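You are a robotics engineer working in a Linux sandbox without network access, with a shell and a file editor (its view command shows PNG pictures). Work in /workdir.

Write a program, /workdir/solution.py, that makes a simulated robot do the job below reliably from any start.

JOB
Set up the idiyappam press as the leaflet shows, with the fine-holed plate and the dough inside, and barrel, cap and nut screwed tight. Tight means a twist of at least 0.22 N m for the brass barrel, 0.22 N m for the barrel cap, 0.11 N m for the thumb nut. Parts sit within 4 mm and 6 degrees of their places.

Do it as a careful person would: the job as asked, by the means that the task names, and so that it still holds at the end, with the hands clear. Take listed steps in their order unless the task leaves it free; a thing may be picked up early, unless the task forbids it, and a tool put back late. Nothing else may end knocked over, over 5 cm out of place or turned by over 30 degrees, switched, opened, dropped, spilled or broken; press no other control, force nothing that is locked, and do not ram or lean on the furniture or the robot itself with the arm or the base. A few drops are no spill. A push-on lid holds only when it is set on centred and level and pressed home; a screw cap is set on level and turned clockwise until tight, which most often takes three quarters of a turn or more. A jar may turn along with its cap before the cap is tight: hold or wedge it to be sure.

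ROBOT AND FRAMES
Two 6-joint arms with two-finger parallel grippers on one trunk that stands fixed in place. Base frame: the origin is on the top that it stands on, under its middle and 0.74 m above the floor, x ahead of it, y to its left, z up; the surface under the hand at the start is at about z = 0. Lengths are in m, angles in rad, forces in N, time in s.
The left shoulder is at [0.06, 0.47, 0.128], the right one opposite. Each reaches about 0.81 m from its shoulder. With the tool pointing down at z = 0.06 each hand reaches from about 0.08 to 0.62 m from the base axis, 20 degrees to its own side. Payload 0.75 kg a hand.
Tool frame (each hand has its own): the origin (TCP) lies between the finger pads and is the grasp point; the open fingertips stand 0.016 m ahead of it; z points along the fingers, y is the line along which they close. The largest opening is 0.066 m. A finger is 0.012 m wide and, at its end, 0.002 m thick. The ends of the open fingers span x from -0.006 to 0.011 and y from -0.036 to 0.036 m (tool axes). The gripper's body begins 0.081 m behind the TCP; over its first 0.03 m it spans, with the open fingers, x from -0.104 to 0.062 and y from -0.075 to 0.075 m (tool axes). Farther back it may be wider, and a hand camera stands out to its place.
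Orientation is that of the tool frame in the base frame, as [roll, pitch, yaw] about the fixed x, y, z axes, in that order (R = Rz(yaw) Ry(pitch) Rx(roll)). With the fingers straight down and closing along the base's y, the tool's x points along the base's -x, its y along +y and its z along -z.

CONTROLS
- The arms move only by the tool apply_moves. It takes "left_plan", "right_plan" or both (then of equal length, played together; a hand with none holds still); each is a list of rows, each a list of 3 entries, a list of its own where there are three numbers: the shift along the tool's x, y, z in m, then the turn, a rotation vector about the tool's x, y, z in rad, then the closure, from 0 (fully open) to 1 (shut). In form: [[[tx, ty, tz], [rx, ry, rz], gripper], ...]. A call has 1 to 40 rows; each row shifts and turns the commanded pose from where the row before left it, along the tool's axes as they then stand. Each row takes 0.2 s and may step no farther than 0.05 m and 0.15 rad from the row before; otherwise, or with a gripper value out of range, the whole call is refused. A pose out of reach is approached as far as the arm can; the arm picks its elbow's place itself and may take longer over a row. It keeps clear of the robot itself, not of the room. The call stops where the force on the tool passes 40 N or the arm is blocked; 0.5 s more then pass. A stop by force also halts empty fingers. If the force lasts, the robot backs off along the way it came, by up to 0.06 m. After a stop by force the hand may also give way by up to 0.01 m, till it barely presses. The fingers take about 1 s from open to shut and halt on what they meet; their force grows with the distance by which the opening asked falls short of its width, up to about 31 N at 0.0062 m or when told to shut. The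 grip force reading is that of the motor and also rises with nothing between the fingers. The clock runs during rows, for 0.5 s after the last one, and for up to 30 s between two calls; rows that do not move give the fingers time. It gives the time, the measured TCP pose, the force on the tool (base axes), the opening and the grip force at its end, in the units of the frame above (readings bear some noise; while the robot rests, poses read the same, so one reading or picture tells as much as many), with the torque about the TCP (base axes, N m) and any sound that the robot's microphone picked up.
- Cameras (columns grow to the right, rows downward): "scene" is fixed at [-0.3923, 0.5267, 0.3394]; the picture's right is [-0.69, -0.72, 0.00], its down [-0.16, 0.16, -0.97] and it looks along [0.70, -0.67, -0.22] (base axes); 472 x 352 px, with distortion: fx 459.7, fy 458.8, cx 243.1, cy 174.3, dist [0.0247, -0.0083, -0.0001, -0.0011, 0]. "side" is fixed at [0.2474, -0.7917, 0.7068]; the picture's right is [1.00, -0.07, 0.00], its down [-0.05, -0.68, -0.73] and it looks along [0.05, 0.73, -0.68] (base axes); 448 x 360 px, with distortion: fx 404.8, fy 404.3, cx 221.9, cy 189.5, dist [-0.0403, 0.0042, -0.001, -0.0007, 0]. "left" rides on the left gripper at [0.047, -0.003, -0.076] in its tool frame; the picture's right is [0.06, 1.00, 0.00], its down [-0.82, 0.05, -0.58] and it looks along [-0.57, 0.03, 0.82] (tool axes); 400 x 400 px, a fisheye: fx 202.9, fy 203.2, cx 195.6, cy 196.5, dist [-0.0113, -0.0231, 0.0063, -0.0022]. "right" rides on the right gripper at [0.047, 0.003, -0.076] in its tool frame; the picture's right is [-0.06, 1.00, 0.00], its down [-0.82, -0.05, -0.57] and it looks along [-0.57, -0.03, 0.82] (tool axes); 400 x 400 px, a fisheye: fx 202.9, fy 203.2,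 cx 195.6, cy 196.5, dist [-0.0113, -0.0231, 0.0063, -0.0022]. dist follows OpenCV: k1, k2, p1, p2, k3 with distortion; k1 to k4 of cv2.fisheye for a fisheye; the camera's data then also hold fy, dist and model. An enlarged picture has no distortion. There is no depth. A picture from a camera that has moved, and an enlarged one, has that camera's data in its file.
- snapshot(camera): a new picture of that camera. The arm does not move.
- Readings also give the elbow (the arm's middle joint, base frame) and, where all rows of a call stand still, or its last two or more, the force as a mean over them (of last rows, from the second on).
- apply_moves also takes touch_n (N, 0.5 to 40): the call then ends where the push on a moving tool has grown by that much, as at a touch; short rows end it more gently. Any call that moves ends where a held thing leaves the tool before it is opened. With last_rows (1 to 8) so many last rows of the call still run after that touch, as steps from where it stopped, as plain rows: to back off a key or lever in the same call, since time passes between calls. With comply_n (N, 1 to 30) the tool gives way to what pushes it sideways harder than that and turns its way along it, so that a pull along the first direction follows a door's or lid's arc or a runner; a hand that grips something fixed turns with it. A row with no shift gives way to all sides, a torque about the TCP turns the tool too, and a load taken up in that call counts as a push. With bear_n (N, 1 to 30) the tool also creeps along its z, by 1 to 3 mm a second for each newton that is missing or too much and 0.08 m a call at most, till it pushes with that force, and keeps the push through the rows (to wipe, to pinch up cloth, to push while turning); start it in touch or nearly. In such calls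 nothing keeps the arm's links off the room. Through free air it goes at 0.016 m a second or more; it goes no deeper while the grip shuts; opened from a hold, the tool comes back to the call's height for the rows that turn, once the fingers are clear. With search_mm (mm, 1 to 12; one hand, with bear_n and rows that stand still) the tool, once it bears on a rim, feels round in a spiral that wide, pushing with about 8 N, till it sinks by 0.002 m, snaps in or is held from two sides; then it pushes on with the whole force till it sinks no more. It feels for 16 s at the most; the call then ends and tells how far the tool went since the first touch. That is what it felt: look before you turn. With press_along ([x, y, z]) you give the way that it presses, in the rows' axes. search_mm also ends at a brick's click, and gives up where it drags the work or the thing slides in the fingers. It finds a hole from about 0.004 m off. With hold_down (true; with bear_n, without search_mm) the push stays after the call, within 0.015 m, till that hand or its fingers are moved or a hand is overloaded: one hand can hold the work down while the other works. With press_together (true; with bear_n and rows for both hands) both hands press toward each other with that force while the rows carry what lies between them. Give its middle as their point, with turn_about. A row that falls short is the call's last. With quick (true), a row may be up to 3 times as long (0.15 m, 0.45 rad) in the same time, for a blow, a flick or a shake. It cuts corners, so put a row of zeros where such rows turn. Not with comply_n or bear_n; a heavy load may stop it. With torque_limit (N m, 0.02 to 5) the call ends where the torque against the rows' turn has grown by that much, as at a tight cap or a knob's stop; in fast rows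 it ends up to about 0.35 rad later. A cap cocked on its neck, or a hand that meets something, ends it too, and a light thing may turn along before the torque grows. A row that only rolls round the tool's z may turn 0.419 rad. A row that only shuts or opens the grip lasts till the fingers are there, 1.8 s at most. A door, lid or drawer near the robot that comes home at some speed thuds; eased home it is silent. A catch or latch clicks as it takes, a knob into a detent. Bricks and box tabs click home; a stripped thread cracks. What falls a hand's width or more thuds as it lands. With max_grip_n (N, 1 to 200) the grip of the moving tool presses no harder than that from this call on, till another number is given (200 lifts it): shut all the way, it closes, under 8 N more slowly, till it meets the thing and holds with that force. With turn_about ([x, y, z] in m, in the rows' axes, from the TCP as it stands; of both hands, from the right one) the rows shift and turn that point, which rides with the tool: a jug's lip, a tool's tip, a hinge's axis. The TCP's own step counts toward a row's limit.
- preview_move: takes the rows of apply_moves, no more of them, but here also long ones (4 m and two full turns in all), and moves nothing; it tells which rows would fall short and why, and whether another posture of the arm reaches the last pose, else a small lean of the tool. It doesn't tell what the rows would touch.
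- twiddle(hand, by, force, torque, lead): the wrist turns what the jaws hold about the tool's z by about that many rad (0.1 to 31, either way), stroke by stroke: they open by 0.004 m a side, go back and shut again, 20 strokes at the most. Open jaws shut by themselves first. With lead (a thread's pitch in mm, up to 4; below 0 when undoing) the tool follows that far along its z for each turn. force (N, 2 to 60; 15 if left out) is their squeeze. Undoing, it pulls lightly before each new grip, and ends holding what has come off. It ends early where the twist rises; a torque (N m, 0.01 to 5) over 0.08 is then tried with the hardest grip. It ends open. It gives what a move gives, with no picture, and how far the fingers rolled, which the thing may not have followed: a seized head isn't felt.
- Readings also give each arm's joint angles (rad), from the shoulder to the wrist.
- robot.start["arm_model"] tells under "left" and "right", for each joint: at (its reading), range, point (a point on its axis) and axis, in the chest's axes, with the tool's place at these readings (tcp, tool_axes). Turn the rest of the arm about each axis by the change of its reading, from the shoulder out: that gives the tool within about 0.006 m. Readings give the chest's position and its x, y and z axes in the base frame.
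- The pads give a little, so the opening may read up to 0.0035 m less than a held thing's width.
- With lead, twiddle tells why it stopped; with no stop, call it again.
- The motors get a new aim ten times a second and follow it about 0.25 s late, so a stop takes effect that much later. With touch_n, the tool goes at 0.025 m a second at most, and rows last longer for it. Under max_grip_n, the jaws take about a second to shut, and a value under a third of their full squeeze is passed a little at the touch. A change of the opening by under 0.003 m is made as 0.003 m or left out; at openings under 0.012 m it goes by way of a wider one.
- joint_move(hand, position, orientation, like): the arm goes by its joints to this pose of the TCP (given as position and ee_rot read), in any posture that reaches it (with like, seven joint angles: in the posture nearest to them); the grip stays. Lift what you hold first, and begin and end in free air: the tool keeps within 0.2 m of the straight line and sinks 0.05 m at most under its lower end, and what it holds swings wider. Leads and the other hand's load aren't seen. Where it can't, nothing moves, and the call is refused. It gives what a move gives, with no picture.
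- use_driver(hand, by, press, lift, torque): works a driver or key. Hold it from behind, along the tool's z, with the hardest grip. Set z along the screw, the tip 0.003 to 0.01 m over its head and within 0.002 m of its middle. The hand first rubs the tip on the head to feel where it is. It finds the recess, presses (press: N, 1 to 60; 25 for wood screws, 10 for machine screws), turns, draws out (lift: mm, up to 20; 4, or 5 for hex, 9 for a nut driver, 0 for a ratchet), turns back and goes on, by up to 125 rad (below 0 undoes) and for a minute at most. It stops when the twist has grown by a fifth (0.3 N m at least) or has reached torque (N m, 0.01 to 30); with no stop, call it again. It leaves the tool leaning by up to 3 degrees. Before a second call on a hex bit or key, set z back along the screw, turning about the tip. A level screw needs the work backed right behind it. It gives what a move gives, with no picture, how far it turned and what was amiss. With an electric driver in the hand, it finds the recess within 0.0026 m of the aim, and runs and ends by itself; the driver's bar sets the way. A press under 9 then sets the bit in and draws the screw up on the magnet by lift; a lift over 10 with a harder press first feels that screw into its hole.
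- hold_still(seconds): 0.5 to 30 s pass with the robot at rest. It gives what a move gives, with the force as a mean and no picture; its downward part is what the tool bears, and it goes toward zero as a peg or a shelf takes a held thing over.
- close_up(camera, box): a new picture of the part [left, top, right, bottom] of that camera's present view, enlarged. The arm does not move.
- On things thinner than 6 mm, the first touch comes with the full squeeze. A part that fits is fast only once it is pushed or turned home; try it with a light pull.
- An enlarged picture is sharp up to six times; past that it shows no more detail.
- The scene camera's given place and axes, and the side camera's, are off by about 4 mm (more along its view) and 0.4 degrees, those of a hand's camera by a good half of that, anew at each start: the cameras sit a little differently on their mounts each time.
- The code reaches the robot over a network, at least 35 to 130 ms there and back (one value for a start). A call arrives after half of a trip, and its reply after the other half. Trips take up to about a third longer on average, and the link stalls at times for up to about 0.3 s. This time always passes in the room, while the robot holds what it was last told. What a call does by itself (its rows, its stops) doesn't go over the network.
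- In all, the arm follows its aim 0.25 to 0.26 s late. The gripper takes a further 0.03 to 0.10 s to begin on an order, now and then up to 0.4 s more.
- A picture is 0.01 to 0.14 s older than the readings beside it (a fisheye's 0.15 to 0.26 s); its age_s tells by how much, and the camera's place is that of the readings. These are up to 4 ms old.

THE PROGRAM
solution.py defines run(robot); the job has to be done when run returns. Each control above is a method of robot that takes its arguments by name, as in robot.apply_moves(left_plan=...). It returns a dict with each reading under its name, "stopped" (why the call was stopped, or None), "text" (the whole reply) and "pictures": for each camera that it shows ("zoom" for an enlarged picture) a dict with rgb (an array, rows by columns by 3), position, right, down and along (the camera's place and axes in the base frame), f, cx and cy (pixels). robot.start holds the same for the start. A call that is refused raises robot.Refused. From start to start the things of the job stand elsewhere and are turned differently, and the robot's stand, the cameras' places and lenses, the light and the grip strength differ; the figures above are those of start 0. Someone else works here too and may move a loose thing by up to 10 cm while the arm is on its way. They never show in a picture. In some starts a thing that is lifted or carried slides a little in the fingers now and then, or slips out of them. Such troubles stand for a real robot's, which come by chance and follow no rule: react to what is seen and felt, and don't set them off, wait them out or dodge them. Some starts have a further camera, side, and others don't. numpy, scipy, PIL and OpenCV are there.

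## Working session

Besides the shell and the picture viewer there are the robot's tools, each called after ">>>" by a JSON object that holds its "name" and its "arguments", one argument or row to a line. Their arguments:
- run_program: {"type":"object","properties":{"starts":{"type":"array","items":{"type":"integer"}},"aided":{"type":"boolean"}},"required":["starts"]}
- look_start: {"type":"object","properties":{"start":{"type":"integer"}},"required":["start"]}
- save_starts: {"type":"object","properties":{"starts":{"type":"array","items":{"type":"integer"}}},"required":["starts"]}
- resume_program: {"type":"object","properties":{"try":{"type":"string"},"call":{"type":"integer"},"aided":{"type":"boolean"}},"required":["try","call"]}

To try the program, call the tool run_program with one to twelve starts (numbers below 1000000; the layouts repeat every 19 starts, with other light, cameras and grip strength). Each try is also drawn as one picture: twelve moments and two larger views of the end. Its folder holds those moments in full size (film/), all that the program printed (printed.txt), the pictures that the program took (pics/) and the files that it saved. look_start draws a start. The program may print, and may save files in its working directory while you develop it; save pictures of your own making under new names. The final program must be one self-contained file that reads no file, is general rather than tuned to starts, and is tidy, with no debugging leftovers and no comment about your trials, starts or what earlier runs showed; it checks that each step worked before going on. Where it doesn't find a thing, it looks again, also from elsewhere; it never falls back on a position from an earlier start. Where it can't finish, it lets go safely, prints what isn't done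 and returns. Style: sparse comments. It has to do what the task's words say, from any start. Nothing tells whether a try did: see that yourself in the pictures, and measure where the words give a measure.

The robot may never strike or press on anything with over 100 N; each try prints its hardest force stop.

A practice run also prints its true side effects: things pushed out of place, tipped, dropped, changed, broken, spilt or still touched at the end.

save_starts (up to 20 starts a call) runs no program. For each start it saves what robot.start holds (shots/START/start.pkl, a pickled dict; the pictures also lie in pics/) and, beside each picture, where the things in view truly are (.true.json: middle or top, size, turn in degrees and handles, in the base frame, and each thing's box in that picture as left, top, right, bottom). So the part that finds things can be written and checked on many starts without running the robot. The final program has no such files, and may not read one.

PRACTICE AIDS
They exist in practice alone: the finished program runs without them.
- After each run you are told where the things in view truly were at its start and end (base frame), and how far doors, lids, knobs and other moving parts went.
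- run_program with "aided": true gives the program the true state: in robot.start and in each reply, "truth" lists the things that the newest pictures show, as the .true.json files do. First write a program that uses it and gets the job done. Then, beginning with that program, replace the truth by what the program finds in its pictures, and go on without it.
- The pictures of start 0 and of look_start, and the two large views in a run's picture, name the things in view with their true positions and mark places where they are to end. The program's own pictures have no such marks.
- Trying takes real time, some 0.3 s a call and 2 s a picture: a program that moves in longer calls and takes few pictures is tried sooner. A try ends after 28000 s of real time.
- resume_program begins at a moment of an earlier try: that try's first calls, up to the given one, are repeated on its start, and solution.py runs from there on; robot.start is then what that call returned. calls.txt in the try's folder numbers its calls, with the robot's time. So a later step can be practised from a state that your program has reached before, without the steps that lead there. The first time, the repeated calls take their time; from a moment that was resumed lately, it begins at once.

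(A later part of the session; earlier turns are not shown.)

```bash
cd /workdir; cat src/e_arm.py src/f_room.py
```

```text
# ---------------------------------------------------------------- arms

UPPER_ARM, FOREARM, HAND, ELBOW_BEND = 0.3059, 0.300, 0.1997, 0.196
JOINT_LOW = np.array([-1.3, -1.75, 0.45, -2.98, 0.15, -2.98])
JOINT_HIGH = np.array([1.322, 1.17, 3.0, 2.98, 2.16, 2.98])
SLACK = np.array([0.025, 0.05, 0.2, 0.12, 0.12, 0.12])
DOWN = rot_y(np.pi)


def camera_pose(picture):
    axes = np.array([picture["right"], picture["down"], picture["along"]]).T
    return pose(picture["position"], Rotation.from_matrix(axes).as_matrix())


class Arm:
    """One arm. Joint angles are as read; tool poses are true ones, by way of the calibration."""

    def __init__(self, robot, side):
        self.robot, self.side, self.sign = robot, side, 1 if side == "right" else -1
        self.shoulder = np.array([0.06, -0.47 * self.sign, 0.128])
        self.offsets = np.zeros(6)
        self.aim, self.mate = None, None
        self.lead, self.trim = np.zeros(6), np.zeros(6)
        self.closure, self.load, self.in_hand, self.taken_from = 0.0, None, None, None
        self.read(robot.start)
        self.lens = robot.start["pictures"][side]
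        self.mount, self.seen_mount = inverse(self.tool) @ camera_pose(self.lens), None

    def chain(self, q):
        """Elbow, wrist and tool pose at the joint angles q."""
        base = rot_z(self.sign * q[0])
        fore = base @ rot_y(q[1] + q[2])
        elbow = self.shoulder + UPPER_ARM * (base @ rot_y(q[1] + ELBOW_BEND))[:, 2]
        wrist = elbow + FOREARM * fore[:, 2]
        R = fore @ rot_z(self.sign * q[3]) @ rot_y(q[4]) @ rot_z(self.sign * q[5])
        return elbow, wrist, pose(wrist + HAND * R[:, 2], R)

    def angles(self, T):
        w = T[:3, 3] - HAND * T[:3, 2] - self.shoulder
        c = np.clip((w @ w - UPPER_ARM ** 2 - FOREARM ** 2) / (2 * UPPER_ARM * FOREARM), -1, 1)
        bend = np.arccos(c)
        rise = np.arctan2(np.hypot(w[0], w[1]), w[2]) - np.arctan2(FOREARM * np.sin(bend), UPPER_ARM + FOREARM * c)
        M = (rot_z(heading(w)) @ rot_y(rise + bend)).T @ T[:3, :3]
        return np.array([self.sign * heading(w), rise - ELBOW_BEND, bend + ELBOW_BEND,
                         self.sign * heading(M[:, 2]), lean(M), self.sign * np.arctan2(M[2, 1], -M[2, 0])])

    def tool_at(self, q):
        return self.chain(q + self.offsets)[2]

    def reach(self, T, slack=1.0):
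        """The joint angles for the tool pose T, or None."""
        q = self.angles(T) - self.offsets
        return q if ((q > JOINT_LOW + slack * SLACK) & (q < JOINT_HIGH - slack * SLACK)).all() else None

    def read(self, reply):
        self.reply = reply
        R = Rotation.from_euler("xyz", reply[self.side + "_ee_rot"]).as_matrix()
        self.q = self.angles(pose(reply[self.side + "_position"], R))
        self.tool = self.tool_at(self.q)
        self.width = reply[self.side + "_gripper_width"]
        if self.load:
            self.load.T = self.tool @ self.in_hand

    def holding(self, T):
        """The tool pose that has the load at T."""
        return T @ inverse(self.in_hand)

    def pull(self, q):
        """How far the command has to lie beyond q to make up for sag and friction."""
        fore = FOREARM * np.sin(q[1] + q[2])
        span = fore + UPPER_ARM * np.sin(q[1] + ELBOW_BEND)
        sag = np.array([0, -38 * span, -27 * fore, 0, 0, 0])
        friction = np.array([2.5, 3 + 22 * abs(span), 5.2, 2.5, 2.8, 2])
        return (sag + friction * self.lead) * 1e-3 + self.trim

    def take_aim(self):
        """Puts the commanded pose, unknown after a stop, where the arm stands."""
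        self.lead = np.zeros(6)
        q = self.q + self.pull(self.q)
        aim = self.chain(q)[2]
        self.read(self.robot.joint_move(
            hand=self.side, position=aim[:3, 3].tolist(), like=np.insert(q, 2, 0).tolist(),
            orientation=Rotation.from_matrix(aim[:3, :3]).as_euler("xyz").tolist()))
        self.aim = aim

    def play(self, steps, **options):
        """Plays steps in the tool's frame; tells whether the call was stopped."""
        rows = [[S[:3, 3].tolist(), rot_log(S[:3, :3]).tolist(), self.closure] for S in steps]
        aim, self.aim = self.aim, None
        for i in range(0, len(rows), 40):
            self.read(self.robot.apply_moves(**{self.side + "_plan": rows[i:i + 40]}, **options))
            if self.reply["stopped"] or "out of reach" in self.reply["text"]:
                self.mate.aim = None
                return True
        if aim is not None:
            self.aim = functools.reduce(np.matmul, steps, aim)
        return False

    def follow(self, path, rest=0, free=True):
        """Goes through the postures; in free air, what it misses the last one by is learnt."""
        if self.aim is None:
            self.take_aim()
        aims, last = [self.aim], self.q
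        for q in path:
            self.lead = np.clip(self.lead + (q - last) / 0.002, -1, 1)
            last = q
            aims += line(aims[-1], self.chain(q + self.pull(q))[2], 0.048)
        stopped = self.play([inverse(A) @ B for A, B in zip(aims, aims[1:])] + [np.eye(4)] * rest)
        if stopped or np.abs(last - self.q)[:3].max() > 0.08:
            self.aim = None
            raise Trouble(f"the {self.side} arm was stopped on its way")
        if self.load and not self.load.fills(self.width):
            raise Trouble(f"the {self.load.name} has slipped out of the fingers")
        if free:
            self.learn(last, 0.3)

    def learn(self, q, share):
        self.trim += share * np.clip(q - self.q, -0.02, 0.02)

    def relax(self):
        """Eases the command, so that the arm neither pushes nor creeps."""
        self.lead = np.zeros(6)
        self.follow([self.q], free=False)

    def roll(self, angle, step, pitch=0.0, push=0.0, **options):
        """Turns the tool clockwise about its own axis, along a thread; tells whether it was stopped."""
        n = int(abs(angle) / step) + 1
        turns = [pose(pitch * angle / (2 * np.pi * n) * UP, rot_z(angle / n))] * n
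        return self.play([pose(push * UP)] + turns, **options)

    def trace(self, poses, **options):
        path = [self.reach(T, 0) for T in poses]
        if any(q is None for q in path) or np.abs(np.diff([self.q] + path, axis=0)).max() > 0.6:
            raise Trouble(f"the {self.side} arm cannot go straight to its place")
        self.follow(path, **options)

    def slide(self, T, step=0.015, **options):
        self.trace(line(self.tool, T, step), **options)

    def settle(self, T, within, tries=6):
        """Moves to T and corrects till the tool is that near to it, sideways."""
        for _ in range(tries):
            self.slide(T)
            miss = gap(T, self.tool)
            if norm(miss[:3] * [1, 1, 0.5]) < within:
                break

    def drag(self, shift):
        """Slides what is gripped over the table, bearing a part of its weight; gives how far it went."""
        start = self.tool
        aim = shifted(start, 0.006 * UP)
        for _ in range(int(norm(shift) / 0.008) + 6):
            self.trace([aim], free=False)
            left = (shift - gap(self.tool, start)[:3]) * [1, 1, 0]
            if norm(left) < 0.003:
                break
            aim = shifted(aim, left * min(0.8, 0.008 / norm(left)))
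        self.relax()
        return gap(self.tool, start)[:3] * [1, 1, 0]

    def open_to(self, width, rest=0):
        self.closure = float(np.clip(1 - width / OPENING, 0, 1))
        self.play([np.eye(4)] * (1 + rest))

    def shut(self, force):
        self.closure = 1.0
        self.play([np.eye(4)] * 3, max_grip_n=force)

    def snapshot(self):
        return View(self.robot.snapshot(camera=self.side)["pictures"][self.side], self)

    def close_up(self, points, border):
        """An enlarged picture of the points and a border round them."""
        whole = View(self.lens, self)
        uv = whole.project(points)
        border = border * whole.focal[0] / norm(points.mean(0) - whole.eye)
        low = np.clip(uv.min(0) - border, 0, whole.size - 30)
        high = np.clip(uv.max(0) + border, low + 30, whole.size)
        reply = self.robot.close_up(camera=self.side, box=[int(v) for v in (*low, *high)])
        return View(reply["pictures"]["zoom"], self)


# ---------------------------------------------------------------- keeping clear

FINGER_BOXES = np.array([[(-7, 0, 6), (12, 4, 15)], [(-15, 0, -12), (15, 10, 6)], [(-19, 1, -23), (18, 15, -12)],
                         [(-25, 1, -35), (21, 19, -23)], [(-38, 4, -81), (29, 34, -35)]]) * MM
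BODY_BOXES = np.array([[(-110, -80, -115), (66, 80, -77)], [(-125, -80, -165), (66, 80, -115)],
                       [(30, -25, -95), (72, 25, -60)]]) * MM
BODY_CORNERS = np.array([c for box in BODY_BOXES for c in itertools.product(*box.T)])
BODY_POINTS = Shape(*(Block(*box / MM) for box in BODY_BOXES), grain=30).points
POST = Shape(rod((0, 0, 0), (0, 0, 50), 52), rod((0, 0, 50), (0, 0, 110), 38), rod((0, 0, 100), (-190, 0, 600), 22),
             grain=18).points
PEDESTAL = Shape(rod((0, 0, 0), (0, 0, 15), 105), rod((0, 0, 15), (0, 0, 90), 68), grain=22).points
LINK_RADIUS = 0.045


def box_distance(P, boxes):
    if not len(P):
        return 1.0
    outside = np.maximum(np.maximum(boxes[:, 0] - P[:, None], P[:, None] - boxes[:, 1]), 0)
    return np.sqrt((outside ** 2).sum(2).min())


def link_distance(P, a, b):
    t = np.clip((P - a) @ (b - a) / ((b - a) @ (b - a)), 0, 1)
    return norm(P - a - t[:, None] * (b - a), axis=1).min() - LINK_RADIUS


def arm_points(arm):
    elbow, wrist, T = arm.chain(arm.q)
    joints = [arm.shoulder, elbow, wrist, backed(T, 0.16)[:3, 3]]
    links = [rod(a / MM, b / MM, LINK_RADIUS / MM) for a, b in zip(joints, joints[1:])]
    fingers = [(c + [0, arm.width / 2, 0]) * [1, side, 1] for c in FINGER for side in (-1, 1)]
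    return np.r_[Shape(*links, grain=35).points, apply(arm.tool, np.concatenate([BODY_POINTS, *fingers]))]


class Room:
    """What one arm has to keep clear of."""

    def __init__(self, arm, others, things, wall):
        self.arm, self.wall = arm, wall
        robot = [POST, *map(arm_points, others)] + [PEDESTAL + arm.shoulder * [1, side, 0] for side in (-1, 1)]
        self.points = np.concatenate(robot + [apply(thing.T, thing.shape.points) for thing in things])

    def hand_gap(self, T, width):
        P = (self.points - T[:3, 3]) @ T[:3, :3]
        P = P[(np.abs(P - [-0.025, 0, -0.07]) < [0.14, 0.125, 0.135]).all(1)]
        beside = np.c_[P[:, 0], np.abs(P[:, 1]) - width / 2, P[:, 2]]
        body = apply(T, BODY_CORNERS)
        lowest = apply(T, np.concatenate(FINGER) * [1, 0, 1])[:, 2].min() - abs(T[2, 1]) * (width / 2 + 3 * MM)
        return min(box_distance(P, BODY_BOXES), box_distance(beside, FINGER_BOXES), lowest + 2 * MM,
                   body[:, 2].min(), self.wall - body[:, 0].max(), 0.04)

    def load_gap(self, shape, T):
        P = (self.points - T[:3, 3]) @ T[:3, :3]
        P = P[norm(P - shape.middle, axis=1) < shape.radius + 0.04]
        return min(shape.tree.query(P)[0].min(initial=1) - 2 * MM, 0.04)

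    def gap(self, q, width, in_hand=None):
        """The least distance from the arm at q, and what it carries, to anything else."""
        elbow, wrist, _ = self.arm.chain(q)
        T = self.arm.tool_at(q)
        least = min(self.hand_gap(T, width), link_distance(self.points, elbow, wrist),
                    link_distance(self.points, wrist, backed(T, 0.16)[:3, 3]))
        if in_hand is not None:
            shape, S = self.arm.load.shape, T @ in_hand
            least = min(least, self.load_gap(shape, S), apply(S, shape.points)[:, 2].min())
        return least

    def raised(self, q, height):
        """A posture like q with the tool at least that high, drawn in toward the shoulder where it has to be."""
        T = self.arm.tool_at(q)
        inward = unit((self.arm.shoulder - T[:3, 3]) * [1, 1, 0])
        for pull_in in (0, 0.03, 0.07, 0.12):
            higher = self.arm.reach(shifted(T, max(height - T[2, 3], 0) * UP + pull_in * inward), 0.3)
            if higher is not None and np.abs(higher - q).max() < 1.2:
                return higher
        return q

    def spaced(self, corners, step):
        path = []
        for a, b in zip(corners, corners[1:]):
            middle = self.arm.chain((a + b) / 2)[2]
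            d = np.abs(gap(self.arm.chain(a)[2], middle)) + np.abs(gap(self.arm.chain(b)[2], middle))
            n = int(max(norm(d[:3]) / step, norm(d[3:]) / 0.11, np.abs(b - a).max() / 0.14)) + 1
            if np.abs(b - a).max() > 1e-6:
                path += [a + (b - a) * k / n for k in range(1, n + 1)]
        return path or [corners[-1]]

    def route(self, goal):
        """The clearest of some ways to the posture goal."""
        arm = self.arm
        start, measure = arm.q, lambda q: self.gap(q, arm.width, arm.in_hand)
        ends = min(measure(start), measure(goal))
        ways = [[start, self.raised(start, height), self.raised(goal, height), goal]
                for height in (0.15, 0.19, 0.23, 0.27, 0.31)]
        for a, b in [way[1:3] for way in ways[::2]]:
            drawn_in = [np.r_[q[0], -0.35, 1.75, 0, 1.74, q[5]] for q in (a, b)]
            ways += [[start, a, drawn_in[0], b, goal], [start, a, drawn_in[1], b, goal],
                     [start, a, *drawn_in, b, goal]]
        ways.insert(0 if apart(arm.tool, arm.tool_at(goal)) < 0.06 else 5, [start, goal])
        best, best_gap = None, min(0.006, 0.5 * ends)
        for way in ways:
            path = self.spaced(way, 0.03 if arm.load else 0.04)
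            least = 1.0
            for q in self.spaced(way, 0.015):
                near_end = min(np.abs(q - start).max(), np.abs(q - goal).max())
                least = min(least, measure(q) + max(0.02 - ends, 0) * max(1 - near_end / 0.12, 0))
                if least <= best_gap:
                    break
            else:
                best, best_gap = path, least
                if least > 0.018:
                    break
        if best is None:
            raise Trouble(f"there is no clear way for the {arm.side} arm")
        return best
```

```bash
cd /workdir; cat src/g_find.py src/h_cell.py
```

```text
# ---------------------------------------------------------------- finding things

ON_TABLE = [0.01, 0.01, 0.0001, 0.002, 0.002, 0.3]
NEAR_BY = [0.008, 0.008, 0.003, 0.015, 0.015, 0.3]
ROUGHLY = [0.02, 0.02, 0.02, 0.1, 0.1, 0.3]


def overlap(view, thing, T):
    """How well the thing at T covers its colour in the view (None if out of sight), and a better T."""
    pieces = [view.project(apply(T, P)) for P in thing.patch.pieces]
    uv, middle = np.concatenate(pieces), apply(T, thing.patch.middle)
    if view.sample(view.free, uv).mean() < 0.55:
        return None, T
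    pad = int(0.012 * view.focal[0] / norm(middle - view.eye)) + 1
    low, high = np.clip(uv.min(0) - pad, 0, None).astype(int), np.clip(uv.max(0) + pad, 0, view.size).astype(int)
    window = np.s_[low[1]:high[1], low[0]:high[0]]
    free = view.free[window]
    drawn = np.zeros(free.shape, np.uint8)
    for piece in pieces:
        cv2.fillConvexPoly(drawn, cv2.convexHull(np.clip((piece - low) * 8, -3e4, 3e4).astype(np.int32)), 1, shift=3)
    seen = view.colours[thing.colour][window] & free & (cv2.dilate(drawn, np.ones((2 * pad + 1,) * 2)) > 0)
    drawn = (drawn > 0) & free
    if not seen.any() or not drawn.any():
        return 0.0, T
    step = (np.argwhere(seen).mean(0) - np.argwhere(drawn).mean(0))[::-1]
    shift = view.at_height(view.project(middle[None]) + step, middle[2])[0] - middle
    return (seen & drawn).sum() / (seen | drawn).sum(), shifted(T, shift)


def match(views, thing, T):
    scores = [s for s in (overlap(view, thing, T)[0] for view in views) if s is not None]
    return sum(scores) / (len(scores) + 0.2)


def turned(thing, T, angle):
    middle = pose(thing.centre(T))
    return middle @ spin(angle) @ inverse(middle) @ T


def matched(thing, T, like):
    """T turned about its own axis, as far as the thing's symmetry allows, to be most like another pose."""
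    turn = heading(like[:3, 0] @ T[:3, :3])
    return T @ spin(turn - wrap(turn, thing.period) if thing.period else turn)


def is_round(thing, T):
    return not thing.period and abs(T[2, 2]) > 0.99


def align(view, thing, T):
    """T shifted and turned on the table to cover the thing's colour."""
    for angle in (0.2, 0.1, 0.05):
        options = [T] if is_round(thing, T) else [turned(thing, T, a) for a in (0, -angle, angle)]
        T = max((overlap(view, thing, S) for S in options), key=lambda result: result[0] or 0)[1]
    return T


def blobs(view, colour):
    """Middles and areas of the patches of a colour; thin glints are left out."""
    mask = (view.colours[colour] & view.free).astype(np.uint8)
    kernel = np.ones((1 + 2 * int(view.focal[0] / 100),) * 2, np.uint8)
    mask = cv2.morphologyEx(mask, cv2.MORPH_OPEN if colour in ("steel", "white") else cv2.MORPH_CLOSE, kernel)
    _, _, stats, middles = cv2.connectedComponentsWithStats(mask)
    return [(uv, area) for uv, area in zip(middles[1:], stats[1:, 4]) if area > 25]


def guesses(view, thing, allowed):
    for (uv, area), rest in itertools.product(blobs(view, thing.colour), thing.rests):
        middle = apply(rest, thing.patch.middle)
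        spot = view.at_height(uv, middle[2])[0]
        extent = np.sqrt(area) * norm(spot - view.eye) / view.focal[0]
        if allowed(spot) and 0.35 < extent / thing.patch.radius < 3:
            period = thing.period if thing.period and rest[2, 2] > 0.99 else 2 * np.pi
            angles = [0] if is_round(thing, rest) else np.arange(0, period - 0.01, 0.45)
            options = [pose(spot) @ spin(a) @ pose(-middle) @ rest for a in angles]
            scored = sorted(((overlap(view, thing, T)[0] or 0, i) for i, T in enumerate(options)), reverse=True)
            yield from (align(view, thing, options[i]) for score, i in scored[:2] if score > 0.25)


def alike(thing, A, B):
    turn = abs(wrap(heading(A[:, 0]) - heading(B[:, 0]), thing.period or 2 * np.pi))
    return norm(A[:3, 3] - B[:3, 3]) < 0.008 and A[:3, 2] @ B[:3, 2] > 0.95 and (turn < 0.3 or is_round(thing, A))


def candidates(views, thing, allowed, hiders=(), spread=ON_TABLE):
    """The likeliest poses of the thing, best first, each with a score of colour and edges."""
    scored = [(match(views, thing, T), T) for view in views for T in guesses(view, thing, allowed)]
    distinct = []
    for score, T in sorted(scored, key=lambda item: -item[0]):
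        if score > 0.25 and len(distinct) < 5 and not any(alike(thing, T, S) for S in distinct):
            distinct.append(T)
    found = []
    for T in distinct:
        near = sorted(views, key=lambda view: -(overlap(view, thing, T)[0] or 0))[:4]
        blurs = WIDE[4 - min(int(near[0].focal[0] / 100), 4):]
        fit = Fit(near, thing.shape, T, spread, hiders, blurs)
        found.append(((match(views, thing, fit.T) + fit.quality) / 2, fit.T))
    return sorted(found, key=lambda item: 0.05 * lean(item[1]) - item[0])


def find_leaflet(views, leaflet):
    """The pose at which the sheet is pale and what lies round its lower part is not, or None."""
    face = [(x, 0, z) for x in np.linspace(-0.195, 0.195, 7) for z in (0.015, 0.06, 0.14)]
    sides = [(x, 0, z) for x in (-0.235, 0.235) for z in (0.01, 0.03, 0.06, 0.09)]
    front = [(x, -0.115, 0) for x in np.linspace(-0.2, 0.2, 7)]
    points = np.r_[apply(SHEET[1], face + sides), front]
    sign = np.r_[np.ones(len(face)), np.full(len(sides) + len(front), -1.4)]
    places = [pose((x, y, 0), rot_z(a)) for x in np.arange(0.36, 0.85, 0.018) for y in np.arange(-0.45, 0.45, 0.025)
              for a in np.arange(-2.0, -1.1, 0.08)]
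    P, seen, pale = np.concatenate([apply(T, points) for T in places]), 0.3, 0
    for view in views:
        uv = view.project(P)
        free = view.sample(view.free, uv)
        seen, pale = seen + free, pale + free * (view.sample(view.colours["pale"], uv) - 0.5)
    scores = (pale / seen).reshape(len(places), -1) @ sign / len(sign)
    if scores.max() > 0.2:
        return Fit(views, leaflet.shape, places[scores.argmax()], ON_TABLE, blurs=(5, 3, 2, 1)).T
    return None


def hole_count(view, T):
    """How many separate holes show in the face of a plate at T."""
    x, y = np.mgrid[-0.02:0.02:160j, -0.02:0.02:160j]
    top = 8 * MM if T[:3, 2] @ (view.eye - T[:3, 3]) > 0 else 0
    uv = view.project(apply(T, np.c_[x.ravel(), y.ravel(), np.full(x.size, top)]))
    face = cv2.remap(view.lab[..., 0], uv.reshape(160, 160, 2).astype(np.float32), None, cv2.INTER_LINEAR)
    ground = cv2.morphologyEx(face, cv2.MORPH_CLOSE, np.ones((15, 15)))
    dark = (face < 0.86 * ground) & (np.hypot(x, y) < 0.02)
    areas = cv2.connectedComponentsWithStats(dark.astype(np.uint8))[2][1:, 4]
    return int(((areas > 6) & (areas < 150)).sum())


def calibrate_mount(arm):
    """Finds where the camera sits on the hand from the open fingertips."""
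    tips = Shape(*(Wire((FINGERTIP + [0, arm.width / 2 / MM, 0]) * [1, side, 1]) for side in (-1, 1)))
    view = arm.close_up(apply(arm.tool, tips.points), 0.006)
    view.free[:] = True
    spread = [0.003] * 3 + [0.002] * 3
    fits = [Fit([view], tips, arm.tool @ pose((x, y, 0)), spread, blurs=WIDE)
            for x, y in itertools.product((-0.003, 0, 0.003), repeat=2)]
    best = max(fits, key=lambda fit: fit.quality)
    if best.quality > 0.6:
        arm.mount = arm.seen_mount = inverse(best.T) @ view.T


def most_unlike(postures, count):
    """So many of the postures, as unlike each other as may be, in the order of the wrist's roll."""
    scaled = np.reshape(postures, (-1, 6)) * [2, 2, 2, 1.5, 1.5, 0.5]
    chosen = [0][:len(postures)]
    while len(chosen) < min(count, len(postures)):
        chosen.append(np.min([norm(scaled - scaled[i], axis=1) for i in chosen], 0).argmax())
    return sorted((postures[i] for i in chosen), key=lambda q: q[5])


def calibrate_joints(arms, sights, stand):
    """Fits the arms' joint offsets to sights (view, fit) of the stand; gives its pose and each sight's miss."""
    spread = np.tile([0.02, 0.006, 0.006, 0.045, 0.02, 0.05] + [0.0004] * 3 + [0.003] * 3, len(arms))
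    floor = np.diag([0.0003 ** 2] * 3 + [0.002 ** 2] * 3)
    weights = [np.linalg.inv(np.linalg.cholesky(4 * np.linalg.inv(fit.information + np.eye(6)) + floor))
               for _, fit in sights]
    seen = [inverse(view.T) @ fit.T for view, fit in sights]

    def settle(x):
        for arm, y in zip(arms, x[3:].reshape(-1, 12)):
            arm.offsets, arm.mount = y[:6], nudge(arm.seen_mount, y[6:])
        T = pose((x[0], x[1], 0), rot_z(x[2]))
        return T, [gap(view.arm.tool_at(view.q) @ view.arm.mount @ S, T) for (view, _), S in zip(sights, seen)]

    def residuals(x):
        return np.concatenate([W @ miss for W, miss in zip(weights, settle(x)[1])] + [x[3:] / spread])

    start = np.r_[stand[:2, 3], heading(stand[:, 0]), np.concatenate([np.r_[a.offsets, np.zeros(6)] for a in arms])]
    T, misses = settle(least_squares(residuals, start, loss="soft_l1", x_scale=0.01).x)
    for arm in arms:
        arm.read(arm.reply)
    return T, norm(np.array(misses)[:, :3], axis=1)


# ---------------------------------------------------------------- the work place

SURVEY = [(0.38, 0.38, 0), (0.32, 0.12, 0), (0.19, 0.1, np.pi), (0.2, 0.3, np.pi)]
SECOND_SURVEY = [(0.17, 0.2, 0), (0.3, 0.56, 0), (0.42, 0.2, 0), (0.3, 0.2, np.pi), (0.1, 0.22, -2.4),
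                 (0.26, 0.55, np.pi)]
SURE = 0.48


class Cell:
    """The two arms and what is known of the things round them."""

    def __init__(self, robot):
        self.robot, self.kit = robot, Kit()
        self.arms = [Arm(robot, "left"), Arm(robot, "right")]
        self.arms[0].mate, self.arms[1].mate = self.arms[::-1]
        self.fitted, self.calibrated = [], False

    def known(self, *without):
        return [thing for thing in self.kit.things if thing.T is not None and thing not in without]

    def hiders(self, *without):
        return [(thing.shape, thing.T) for thing in self.known(*without)]

    def room(self, arm, *without, alone=False):
        wall = 0.6 if self.kit.leaflet.T is None else self.kit.leaflet.T[0, 3] + 0.085
        return Room(arm, [] if alone else [arm.mate], self.known(arm.load, *without), wall)

    def travel(self, arm, T):
        q = arm.reach(T, 0)
        if q is None:
            raise Trouble(f"the {arm.side} arm does not reach its place")
        arm.follow(self.room(arm).route(q), rest=2)

    def park(self, arm):
        T = pose((0.3, -0.5 * arm.sign, 0.25), DOWN)
        if norm(gap(T, arm.tool)[:3]) > 0.02:
            self.travel(arm, T)

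    def survey(self, spots):
        views = []
        for arm in self.arms:
            self.park(arm.mate)
            for x, y, yaw in spots:
                with contextlib.suppress(Trouble):
                    self.travel(arm, pose((x, -y * arm.sign, 0.25), rot_z(-yaw * arm.sign) @ DOWN))
                    if arm.seen_mount is None:
                        calibrate_mount(arm)
                    views.append(arm.snapshot())
            if arm.seen_mount is None:
                raise Trouble(f"the {arm.side} camera does not show the fingertips")
        return views

    def viewpoints(self, arm, middle, distances):
        """Postures from which the camera looks at a point."""
        for tilt, turn, roll, distance in itertools.product((0, 0.35, 0.7), np.arange(-2, 3) * 0.6, around(8),
                                                            distances):
            R = rot_z(heading(middle - arm.shoulder) + turn) @ rot_y(np.pi - tilt) @ rot_z(roll)
            T = pose(middle, R) @ pose((-0.045, 0, -distance))
            q = arm.reach(T)
            if q is not None and T[0, 3] > 0.12:
                yield q

    def face(self, middle):
        """Takes a hand's camera near a point; gives the arm."""
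        for arm in sorted(self.arms, key=lambda arm: norm(middle - arm.shoulder)):
            self.park(arm.mate)
            room = self.room(arm)
            for q in sorted(self.viewpoints(arm, middle, (0.07, 0.1)), key=lambda q: norm(q - arm.q) + strain(q)):
                if room.gap(q, OPENING) > 0.03:
                    arm.follow(room.route(q), rest=2)
                    return arm
        raise Trouble("no hand can go near for a close look")

    def sight_stand(self, arm, border):
        stand = self.kit.stand
        view = arm.close_up(apply(stand.T, stand.shape.points), border)
        fit = Fit([view], stand.shape, stand.T, ROUGHLY, blurs=WIDE)
        if fit.quality < 0.6:
            for _, T in candidates([view], stand, lambda spot: True, spread=ROUGHLY)[:1]:
                fit = Fit([view], stand.shape, matched(stand, T, stand.T), ROUGHLY, blurs=WIDE)
        return (view, fit) if fit.quality > 0.5 else None

    def calibrate(self):
        """Learns the arms' joint offsets by looking at the stand from many postures; tells whether they agree."""
        stand, sights, misses = self.kit.stand, [], []
        for arm in self.arms[::-1]:
            self.park(arm.mate)
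            room = self.room(arm)
            pool = [q for q in self.viewpoints(arm, stand.centre(), (0.17, 0.22))
                    if arm.tool_at(q)[2, 3] > 0.16 and room.gap(q, OPENING) > 0.035]
            for i, q in enumerate(most_unlike(pool, 8)):
                with contextlib.suppress(Trouble):
                    arm.follow(room.route(q), rest=2)
                    sight = self.sight_stand(arm, 0.04 if i < 3 else 0.015)
                    if sight:
                        sights.append(sight)
                        stand.T, misses = calibrate_joints(self.arms, sights, stand.T)
        counts = [sum(view.arm is arm and miss < 2 * MM for (view, _), miss in zip(sights, misses))
                  for arm in self.arms]
        return min(counts) >= 6

    def is_vacant(self, spot, *without):
        """Whether a patch of colour at the spot is neither on the leaflet nor on a thing already found."""
        if spot[0] < -0.09 or abs(spot[1]) > 0.66:
            return False
        if self.kit.leaflet.T is not None:
            x, y, _ = apply(inverse(self.kit.leaflet.T), spot)
            if y > 0.1 or (abs(x) < 0.23 and y > -0.1):
                return False
        return all(other.shape.tree.query(apply(inverse(other.T), spot))[0] > 0.012
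                   and norm(spot[:2] - other.centre()[:2]) > 0.02
                   for other in self.known(self.kit.leaflet, self.kit.saucer, *without))

    def find(self, views, thing):
        found = candidates(views, thing, lambda spot: self.is_vacant(spot, thing), self.hiders(thing))
        thing.T = found[0][1] if found and found[0][0] > SURE - 0.08 * (thing.colour == "white") else None
        return thing.T is not None

    def move_press(self, T):
        stand = self.kit.stand
        for part in self.fitted:
            part.T = T @ inverse(stand.T) @ part.T
        stand.T = T

    def find_press(self, views):
        stand, press = self.kit.stand, self.kit.press(self.fitted)
        found = [each for view in views
                 for each in candidates([view], press, lambda spot: self.is_vacant(spot, stand, *self.fitted))]
        score, T = max(found, key=lambda each: each[0], default=(0, None))
        if score > SURE:
            self.move_press(T if stand.T is None else matched(stand, T, stand.T))
        return score > SURE

    def find_plates(self, views):
        """Finds the plates on their pegs or on the table, and tells the fine one by its many holes."""
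        kit = self.kit
        plates = [plate for plate in (kit.plate, *kit.spares) if plate not in self.fitted]
        pegs = [] if kit.rest.T is None else [kit.rest.T @ pose((x, 0, PEG_TOP)) for x in PEGS]
        seen = [Fit(views, kit.plate.shape, T, ON_TABLE, blurs=(3, 2, 1)).T for T in pegs]
        for plate, T in zip(plates, [T for T in seen if match(views, kit.plate, T) > 0.45]):
            plate.T = T
        for plate in plates:
            if plate.T is None:
                self.find(views, plate)
        if kit.plate in plates:
            for plate in [plate for plate in plates if plate.T is not None]:
                view = self.face(plate.centre()).close_up(apply(plate.T, plate.shape.points), 0.012)
                plate.T = best_fit([view], plate.shape, plate.T, NEAR_BY).T
                if hole_count(view, plate.T) > 20:
                    plate.T, kit.plate.T = kit.plate.T, plate.T
                    return
            kit.plate.T = None

    def find_loose(self, views):
        kit = self.kit
        for thing in (kit.rest, kit.barrel, kit.cap, kit.plunger, kit.nut, kit.handle):
            if thing.T is None:
                self.find(views, thing)
        if kit.dough.T is None and self.find(views, kit.dish):
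            kit.saucer.T, kit.dough.T = kit.dish.T, shifted(kit.dish.T, SAUCER_FLOOR * UP)
        for thing in (kit.saucer, kit.dough):
            if thing.T is None:
                self.find(views, thing)
        self.find_plates(views)

    def take_stock(self):
        """Looks the table over and finds everything anew, from further places too while a part is missing."""
        kit, views = self.kit, []
        for spots in (SURVEY, SECOND_SURVEY):
            views += self.survey(spots)
            for thing in self.known(kit.stand, kit.leaflet, *self.fitted):
                thing.T = None
            if kit.leaflet.T is None:
                kit.leaflet.T = find_leaflet(views, kit.leaflet)
            found = self.find_press(views)
            if found and not self.calibrated:
                self.calibrated = self.calibrate()
                if not self.calibrated:
                    raise Trouble("the sights of the stand do not agree")
                for view in views:
                    view.place()
                kit.leaflet.T = find_leaflet(views, kit.leaflet)
            if found:
                self.find_loose(views)
                if all(part.T is not None for part in kit.parts):
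                    break
        if not found:
            raise Trouble("the stand is not to be seen")
```

```bash
cd /workdir; cat src/i_plan.py; sed -n 1,200p src/j_job.py
```

```text
# ---------------------------------------------------------------- choosing grips

APPROACH, LIFT = 0.06, 0.04
TILTS = np.arange(-11, 13) * 15 * DEG


def strain(q):
    """A cost that grows as joints come near their limits."""
    margin = np.minimum(q - JOINT_LOW, JOINT_HIGH - q) / SLACK
    return float(np.exp(-margin / 1.5).sum())


def grips(part, T):
    """Grips on the part at T, with their tilts, that have the fingers closing level and pointing down."""
    up = T[2, :3]
    if part.period == np.pi:
        turns = [0, np.pi]
    else:
        turns = around(24) if abs(up[2]) > 0.95 else heading(up) + around(2)
    for turn, tilt in itertools.product(turns, TILTS):
        if np.sin(tilt) * (up[0] * np.cos(turn) + up[1] * np.sin(turn)) + np.cos(tilt) * up[2] > 0.48:
            yield tilt, part.grip(turn, tilt)


def holds(part, T, rooms, slack=0.5, away=APPROACH, above=LIFT, slant=np.pi):
    """For each arm and tilt, the cost and the pose of the best grip on the part at T."""
    best = {}
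    for room in rooms:
        arm, options = room.arm, []
        for tilt, G in grips(part, T):
            tool = T @ G
            q = arm.reach(tool, slack) if abs(tilt) < slant + 0.01 else None
            if q is not None:
                near = [arm.reach(S, slack) for S in (backed(tool, away), shifted(tool, above * UP))]
                if all(p is not None and np.abs(p - q).max() < 1 for p in near):
                    slope = np.arccos(-tool[2, 2].clip(-1, 1))
                    options.append((strain(q) + 0.3 * strain(near[1]) + slope + slope ** 2, tilt, G, q, near[0]))
        for cost, tilt, G, q, before in sorted(options, key=lambda option: option[0]):
            if cost < best.get((arm, tilt), (np.inf,))[0]:
                clear = min(room.gap(q, part.opening), room.gap(before, part.opening))
                cost += 1.5 * np.exp(-clear / 0.006)
                if clear > 2.5 * MM and cost < best.get((arm, tilt), (np.inf,))[0]:
                    best[arm, tilt] = cost, G
    return best


def free_places(part, rest, room, turns):
    """Poses on the table, well apart, at which the part has room in that way of resting."""
    low = KDTree(room.points[room.points[:, 2] < 0.1, :2])
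    grid = np.mgrid[0.1:0.47:0.01, -0.34:0.35:0.01].reshape(2, -1).T
    for T in [spin(turn) @ rest for turn in turns]:
        footprint = np.unique((apply(T, part.shape.points)[:, :2] / 0.012).round(), axis=0) * 0.012
        space = low.query(grid[:, None] + footprint, distance_upper_bound=0.04)[0].min(1).clip(0, 0.04)
        spots = []
        for i in np.argsort(0.15 * np.abs(grid[:, 1]) - space):
            if space[i] > 0.015 and all(norm(grid[i] - s) > 0.04 + 0.25 * len(turns) ** 0.5 * abs(s[1]) for s in spots):
                spots.append(grid[i])
                yield shifted(T, np.r_[grid[i], 0])


def next_hop(part, goals, rooms, away):
    """The arm and grip for taking the part now, and where to put it down (None: it can go straight on).

    goals holds a cost for each arm and tilt with which the part can be put on.
    """
    here = holds(part, part.T, rooms, away=away, above=min(away, LIFT))
    onward = {key: (cost, None) for key, cost in goals.items()}
    stops = []
    for rests in ([], part.rests[:1], part.rests[1:2]):
        for rest in rests:
            turns = around(6) if rest[2, 2] < 0.99 else around(12)[:6] if part.period == np.pi else [0]
            stops += [(T, holds(part, T, rooms, 1.2)) for T in free_places(part, rest, rooms[0], turns)]
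        for _, (T, there) in itertools.product(range(3), stops):
            rest_cost = min((there[key][0] + onward[key][0] for key in there if key in onward), default=np.inf)
            for key, (cost, G) in there.items():
                total = cost + rest_cost + 2 + norm(T[:2, 3] - part.T[:2, 3])
                if total < onward.get(key, (np.inf,))[0]:
                    onward[key] = total, (T, G)
        ways = [(here[key][0] + onward[key][0], i, key) for i, key in enumerate(here) if key in onward]
        if ways:
            key = min(ways)[2]
            return key[0], here[key][1], onward[key][1]
    raise Trouble(f"neither hand can take the {part.name}")


def side_hold(room, part, point, slopes):
    """The best heading and grip for a hold from the side, below a hand that turns the nut, or None.

    point is the TCP's place in the part's frame, with the part's x turned to that heading.
    """
    arm, options = room.arm, []
    turner = pose(np.r_[part.T[:2, 3], 0.228], DOWN)
    room.points = np.concatenate([room.points, *(apply(turner @ spin(a), BODY_POINTS) for a in around(12))])
    for way, slope, roll in itertools.product(around(36), slopes, around(2)):
        G = pose(point, rot_y(np.pi / 2 + slope) @ rot_z(roll))
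        qs = [arm.reach(backed(pose(part.T[:3, 3], rot_z(way)) @ G, away), 0.5) for away in (0, APPROACH)]
        if all(q is not None for q in qs) and np.ptp(qs, axis=0).max() < 1:
            clear = min(room.gap(q, 0.04) for q in qs)
            if clear > 3 * MM:
                options.append((max(map(strain, qs)) + 3 * np.exp(-clear / 0.01) + abs(slope), way, G))
    return min(options, key=lambda option: option[0])[1:] if options else None


# ---------------------------------------------------------------- handling

IN_HAND = [0.003, 0.001, 0.003, 0.015, 0.1, 0.05]
UPRIGHT = [0.008, 0.008, 0.002, 0.005, 0.005, 0.3]
AT_SEAT = [0.002, 0.002, 0.002, 0.01, 0.01, 0.2]
LEVEL = [0.002, 0.002, 0.0001, 0.001, 0.001, 0.2]
ASKEW = [0.003, 0.003, 0.004, 0.06, 0.06, 0.2]
SEEN = 0.55


class Handling(Cell):
    """Taking parts up and putting them down."""

    def top(self):
        return max(part.T[2, 3] + part.length for part in (self.kit.stand, *self.fitted))

    def is_over_press(self, T):
        return apart(T, self.kit.stand.T) < 0.04 and T[2, 3] > 0.04

    def look_at(self, arm, thing, spread=NEAR_BY, made_of=()):
        """Corrects the thing's pose from a close-up; tells whether it was seen."""
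        view = arm.close_up(apply(thing.T, thing.shape.points), 0.012)
        fit = best_fit([view], thing.shape, thing.T, spread, self.hiders(thing, *made_of))
        if fit.quality > SEEN:
            thing.T = fit.T if thing.period else matched(thing, fit.T, thing.T)
        return fit.quality > SEEN

    def look_in_hand(self, arm):
        part, shape = arm.load, arm.load.shape
        if part is self.kit.dough:
            part.T = part.T @ spin(heading(arm.tool[:3, 1] @ part.T[:3, :3]) - np.pi / 2)
            shape = Shape((DOUGH, np.diag([1, min((arm.width + MM) / part.width, 1), 1, 1])))
        view = arm.close_up(apply(part.T, shape.points), 0.008)
        fit = best_fit([view], shape, part.T, IN_HAND, axes=view.tool[:3, :3])
        if fit.quality > SEEN:
            part.T, arm.in_hand = fit.T, inverse(view.tool) @ fit.T
        return fit.quality > SEEN

    def approach(self, arm, part, G, away, opening):
        """Brings the open hand to the grip G, looking at the part on the way."""
        arm.open_to(opening)
        self.travel(arm, backed(part.T @ G, away))
        for distance in (0.4 * away, 0, 0):
            before = part.T
            if not self.look_at(arm, part):
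                raise Trouble(f"the {part.name} is not where it was")
            if part is not self.kit.handle:
                G = spin(heading(before[:3, 0] @ part.T[:3, :3])) @ G
            miss = norm(gap(part.T @ G, arm.tool)[:3])
            if distance or miss > 0.005:
                arm.slide(backed(part.T @ G, distance), rest=2)
            elif miss > 1.2 * MM:
                arm.settle(part.T @ G, 1.2 * MM)

    def close_on(self, arm, part):
        arm.shut(part.squeeze)
        if not part.fills(arm.width):
            raise Trouble(f"the {part.name} is not between the fingers")

    def pick(self, arm, part, G):
        on_press = self.is_over_press(part.T)
        self.park(arm.mate)
        self.approach(arm, part, G, part.away if on_press else APPROACH, part.opening)
        self.close_on(arm, part)
        arm.in_hand = inverse(arm.tool) @ part.T
        arm.in_hand[1, 3] -= apply(arm.in_hand, part.height * UP)[1]
        arm.load, arm.taken_from = part, None if on_press else (part.T, inverse(arm.in_hand))
        lift = max(self.top() + 0.012 - part.T[2, 3], 0.015) if on_press else LIFT
        arm.slide(shifted(arm.tool, lift * UP), rest=2)
        self.look_in_hand(arm)

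    def let_go(self, arm, away=APPROACH):
        part, arm.load, arm.in_hand = arm.load, None, None
        arm.open_to(part.opening, rest=1)
        arm.slide(backed(arm.tool, away), rest=2)

    def put_down(self, arm, T, G):
        part = arm.load
        goal = T @ G @ arm.in_hand
        goal = pose(T[:3, 3], swing(goal[:3, 2], T[:3, 2]) @ goal[:3, :3])
        self.travel(arm, arm.holding(shifted(goal, LIFT * UP)))
        self.look_in_hand(arm)
        goal = matched(part, goal, part.T)
        arm.slide(arm.holding(shifted(goal, -MM * UP)), step=0.008, rest=2, free=False)
        self.let_go(arm)
        part.T = goal
        self.look_at(arm, part)

    def set_aside(self, arm):
        """Puts the load back where it was, or on a free spot."""
        part, room = arm.load, self.room(arm)
        if self.is_over_press(part.T):
            arm.slide(shifted(arm.tool, max(self.top() + 0.012 - part.T[2, 3], 0) * UP), step=0.005)
        G = inverse(arm.in_hand)
        rest = min(part.rests, key=lambda rest: abs(lean(rest) - lean(part.T)))
        spots = [(T, G) for T in free_places(part, rest, room, around(8))]
        for place in [arm.taken_from] * bool(arm.taken_from) + spots:
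            q = arm.reach(place[0] @ place[1])
            if arm.load and q is not None and room.gap(q, part.opening) > 2 * MM:
                with contextlib.suppress(Trouble):
                    return self.put_down(arm, *place)
            if arm.load and not part.fills(arm.width):
                return None
        raise Trouble(f"there is no place to put the {part.name} down")

    def free_hands(self):
        """Empties both hands without dropping anything and draws them back."""
        for arm in self.arms:
            if arm.load and arm.load.fills(arm.width):
                self.set_aside(arm)
            arm.load = arm.in_hand = None
            if self.kit.stand.T is not None and self.room(arm).gap(arm.q, arm.width) < 0.012:
                arm.open_to(arm.width + 0.02, rest=1)
                for away in (0.025, 0.02, 0.02):
                    with contextlib.suppress(Trouble):
                        arm.slide(backed(arm.tool, away))
            arm.open_to(OPENING)


# ---------------------------------------------------------------- the job

STROKE = 5.2
SQUARE_TOP, PLAY = 0.014, 9 * DEG  # of the plunger's square, above the handle's seat and each way in its hole
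STEM_HOLD, HANDLE_HOLD = ((-0.003, 0, 0.042), (0, 0.08)), ((-0.064, 0, 0.008), (0, -0.15, -0.3))
LOOKS = np.array([(45, 28, 0), (25, 25, 35), (10, 20, 50), (20, 20, 0), (0, 0, 0)]) * MM
SPIRAL = [radius * MM * rot_z(k * np.pi / 4)[0] for k, radius in enumerate([*np.linspace(0.8, 2.6, 22), 1.3, 0])]


class Job(Handling):
    def __init__(self, robot):
        super().__init__(robot)
        self.to_do, self.tight = list(self.kit.parts), []

    def upright_arm(self, T, slack):
        """The arm that works best pointing straight down over the stand at T, or None."""
        costs = {}
        for arm in self.arms:
            R = rot_z(heading(T[:3, 3] - arm.shoulder)) @ DOWN
            qs = [arm.reach(pose(T[:3, 3] + z * UP, R), slack) for z in (0.12, 0.265)]
            if all(q is not None for q in qs):
                costs[arm] = strain(qs[1])
        return min(costs, key=costs.get, default=None)

    def turner(self):
        arm = self.upright_arm(self.kit.stand.T, 0.2)
        if arm is None:
            raise Trouble("no hand reaches over the press")
        return arm

    def place_stand(self):
        """Slides the stand, as little as will do, if no hand can screw the parts on where it is."""
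        kit, stand = self.kit, self.kit.stand
        if self.upright_arm(stand.T, 0.2 if self.fitted else 0.8):
            return
        held = next((part for part in (kit.cap, kit.barrel) if part in self.fitted), stand)
        rooms = [self.room(arm, stand, *self.fitted, alone=True) for arm in self.arms]
        here = holds(held, held.T, [self.room(arm, held, alone=True) for arm in self.arms], slant=30 * DEG)
        options = []
        for shift in np.mgrid[-0.16:0.161:0.008, -0.16:0.161:0.008, 0:1].reshape(3, -1).T:
            if norm(shift) < 0.16 and self.upright_arm(shifted(stand.T, shift), 1.3):
                space = min(rooms[0].load_gap(stand.shape, T) for T in line(stand.T, shifted(stand.T, shift), 0.02))
                options += [(20 * norm(shift) + 3 * np.exp(-space / 0.01) + cost, arm, G, shift)
                            for (arm, _), (cost, G) in here.items()
                            if space > 0.004 and arm.reach(shifted(held.T @ G, shift)) is not None]
        if not options:
            raise Trouble("there is no place for the stand within reach")
        _, arm, G, shift = min(options, key=lambda option: option[0])
        self.park(arm.mate)
        self.approach(arm, held, G, APPROACH, held.opening)
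        self.close_on(arm, held)
        self.move_press(shifted(stand.T, arm.drag(shift)))
        arm.open_to(held.opening, rest=1)
        arm.slide(backed(arm.tool, APPROACH), rest=2)
        self.look_at_press(arm)
        if self.upright_arm(stand.T, 0.5) is None:
            raise Trouble("the stand is still out of reach")

    def seat(self, part):
        """The part's pose on the press. The handle goes on a quarter turn from there, across the hand at the stem."""
        kit, host = self.kit, part.host
        middle = np.r_[apply(host.T, host.length * UP)[:2], host.T[2, 3] + part.seat - host.seat]
        if part is not kit.handle:
            return pose(middle)
        hold = side_hold(self.room(self.turner().mate, part, kit.plunger, kit.nut, alone=True), kit.cap, *STEM_HOLD)
        return pose(middle, rot_z(hold[0] if hold else 0))

    def fetch(self, part):
        """Gets the part into a hand, held so that it can be put on."""
        rooms = [self.room(arm, part, alone=True) for arm in self.arms]
        T = shifted(self.seat(part), (part.drop(part.grip(0, 0)) + 0.003) * UP)
        goals = holds(part, T, rooms, 0.3, part.away, self.top() + 0.012 - T[2, 3], part.slant)
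        for _ in range(5):
            away = part.away if self.is_over_press(part.T) else APPROACH
            arm, G, stop = next_hop(part, {key: cost for key, (cost, _) in goals.items()}, rooms, away)
            self.pick(arm, part, G)
            if stop is None:
                return arm
            self.put_down(arm, *stop)
```

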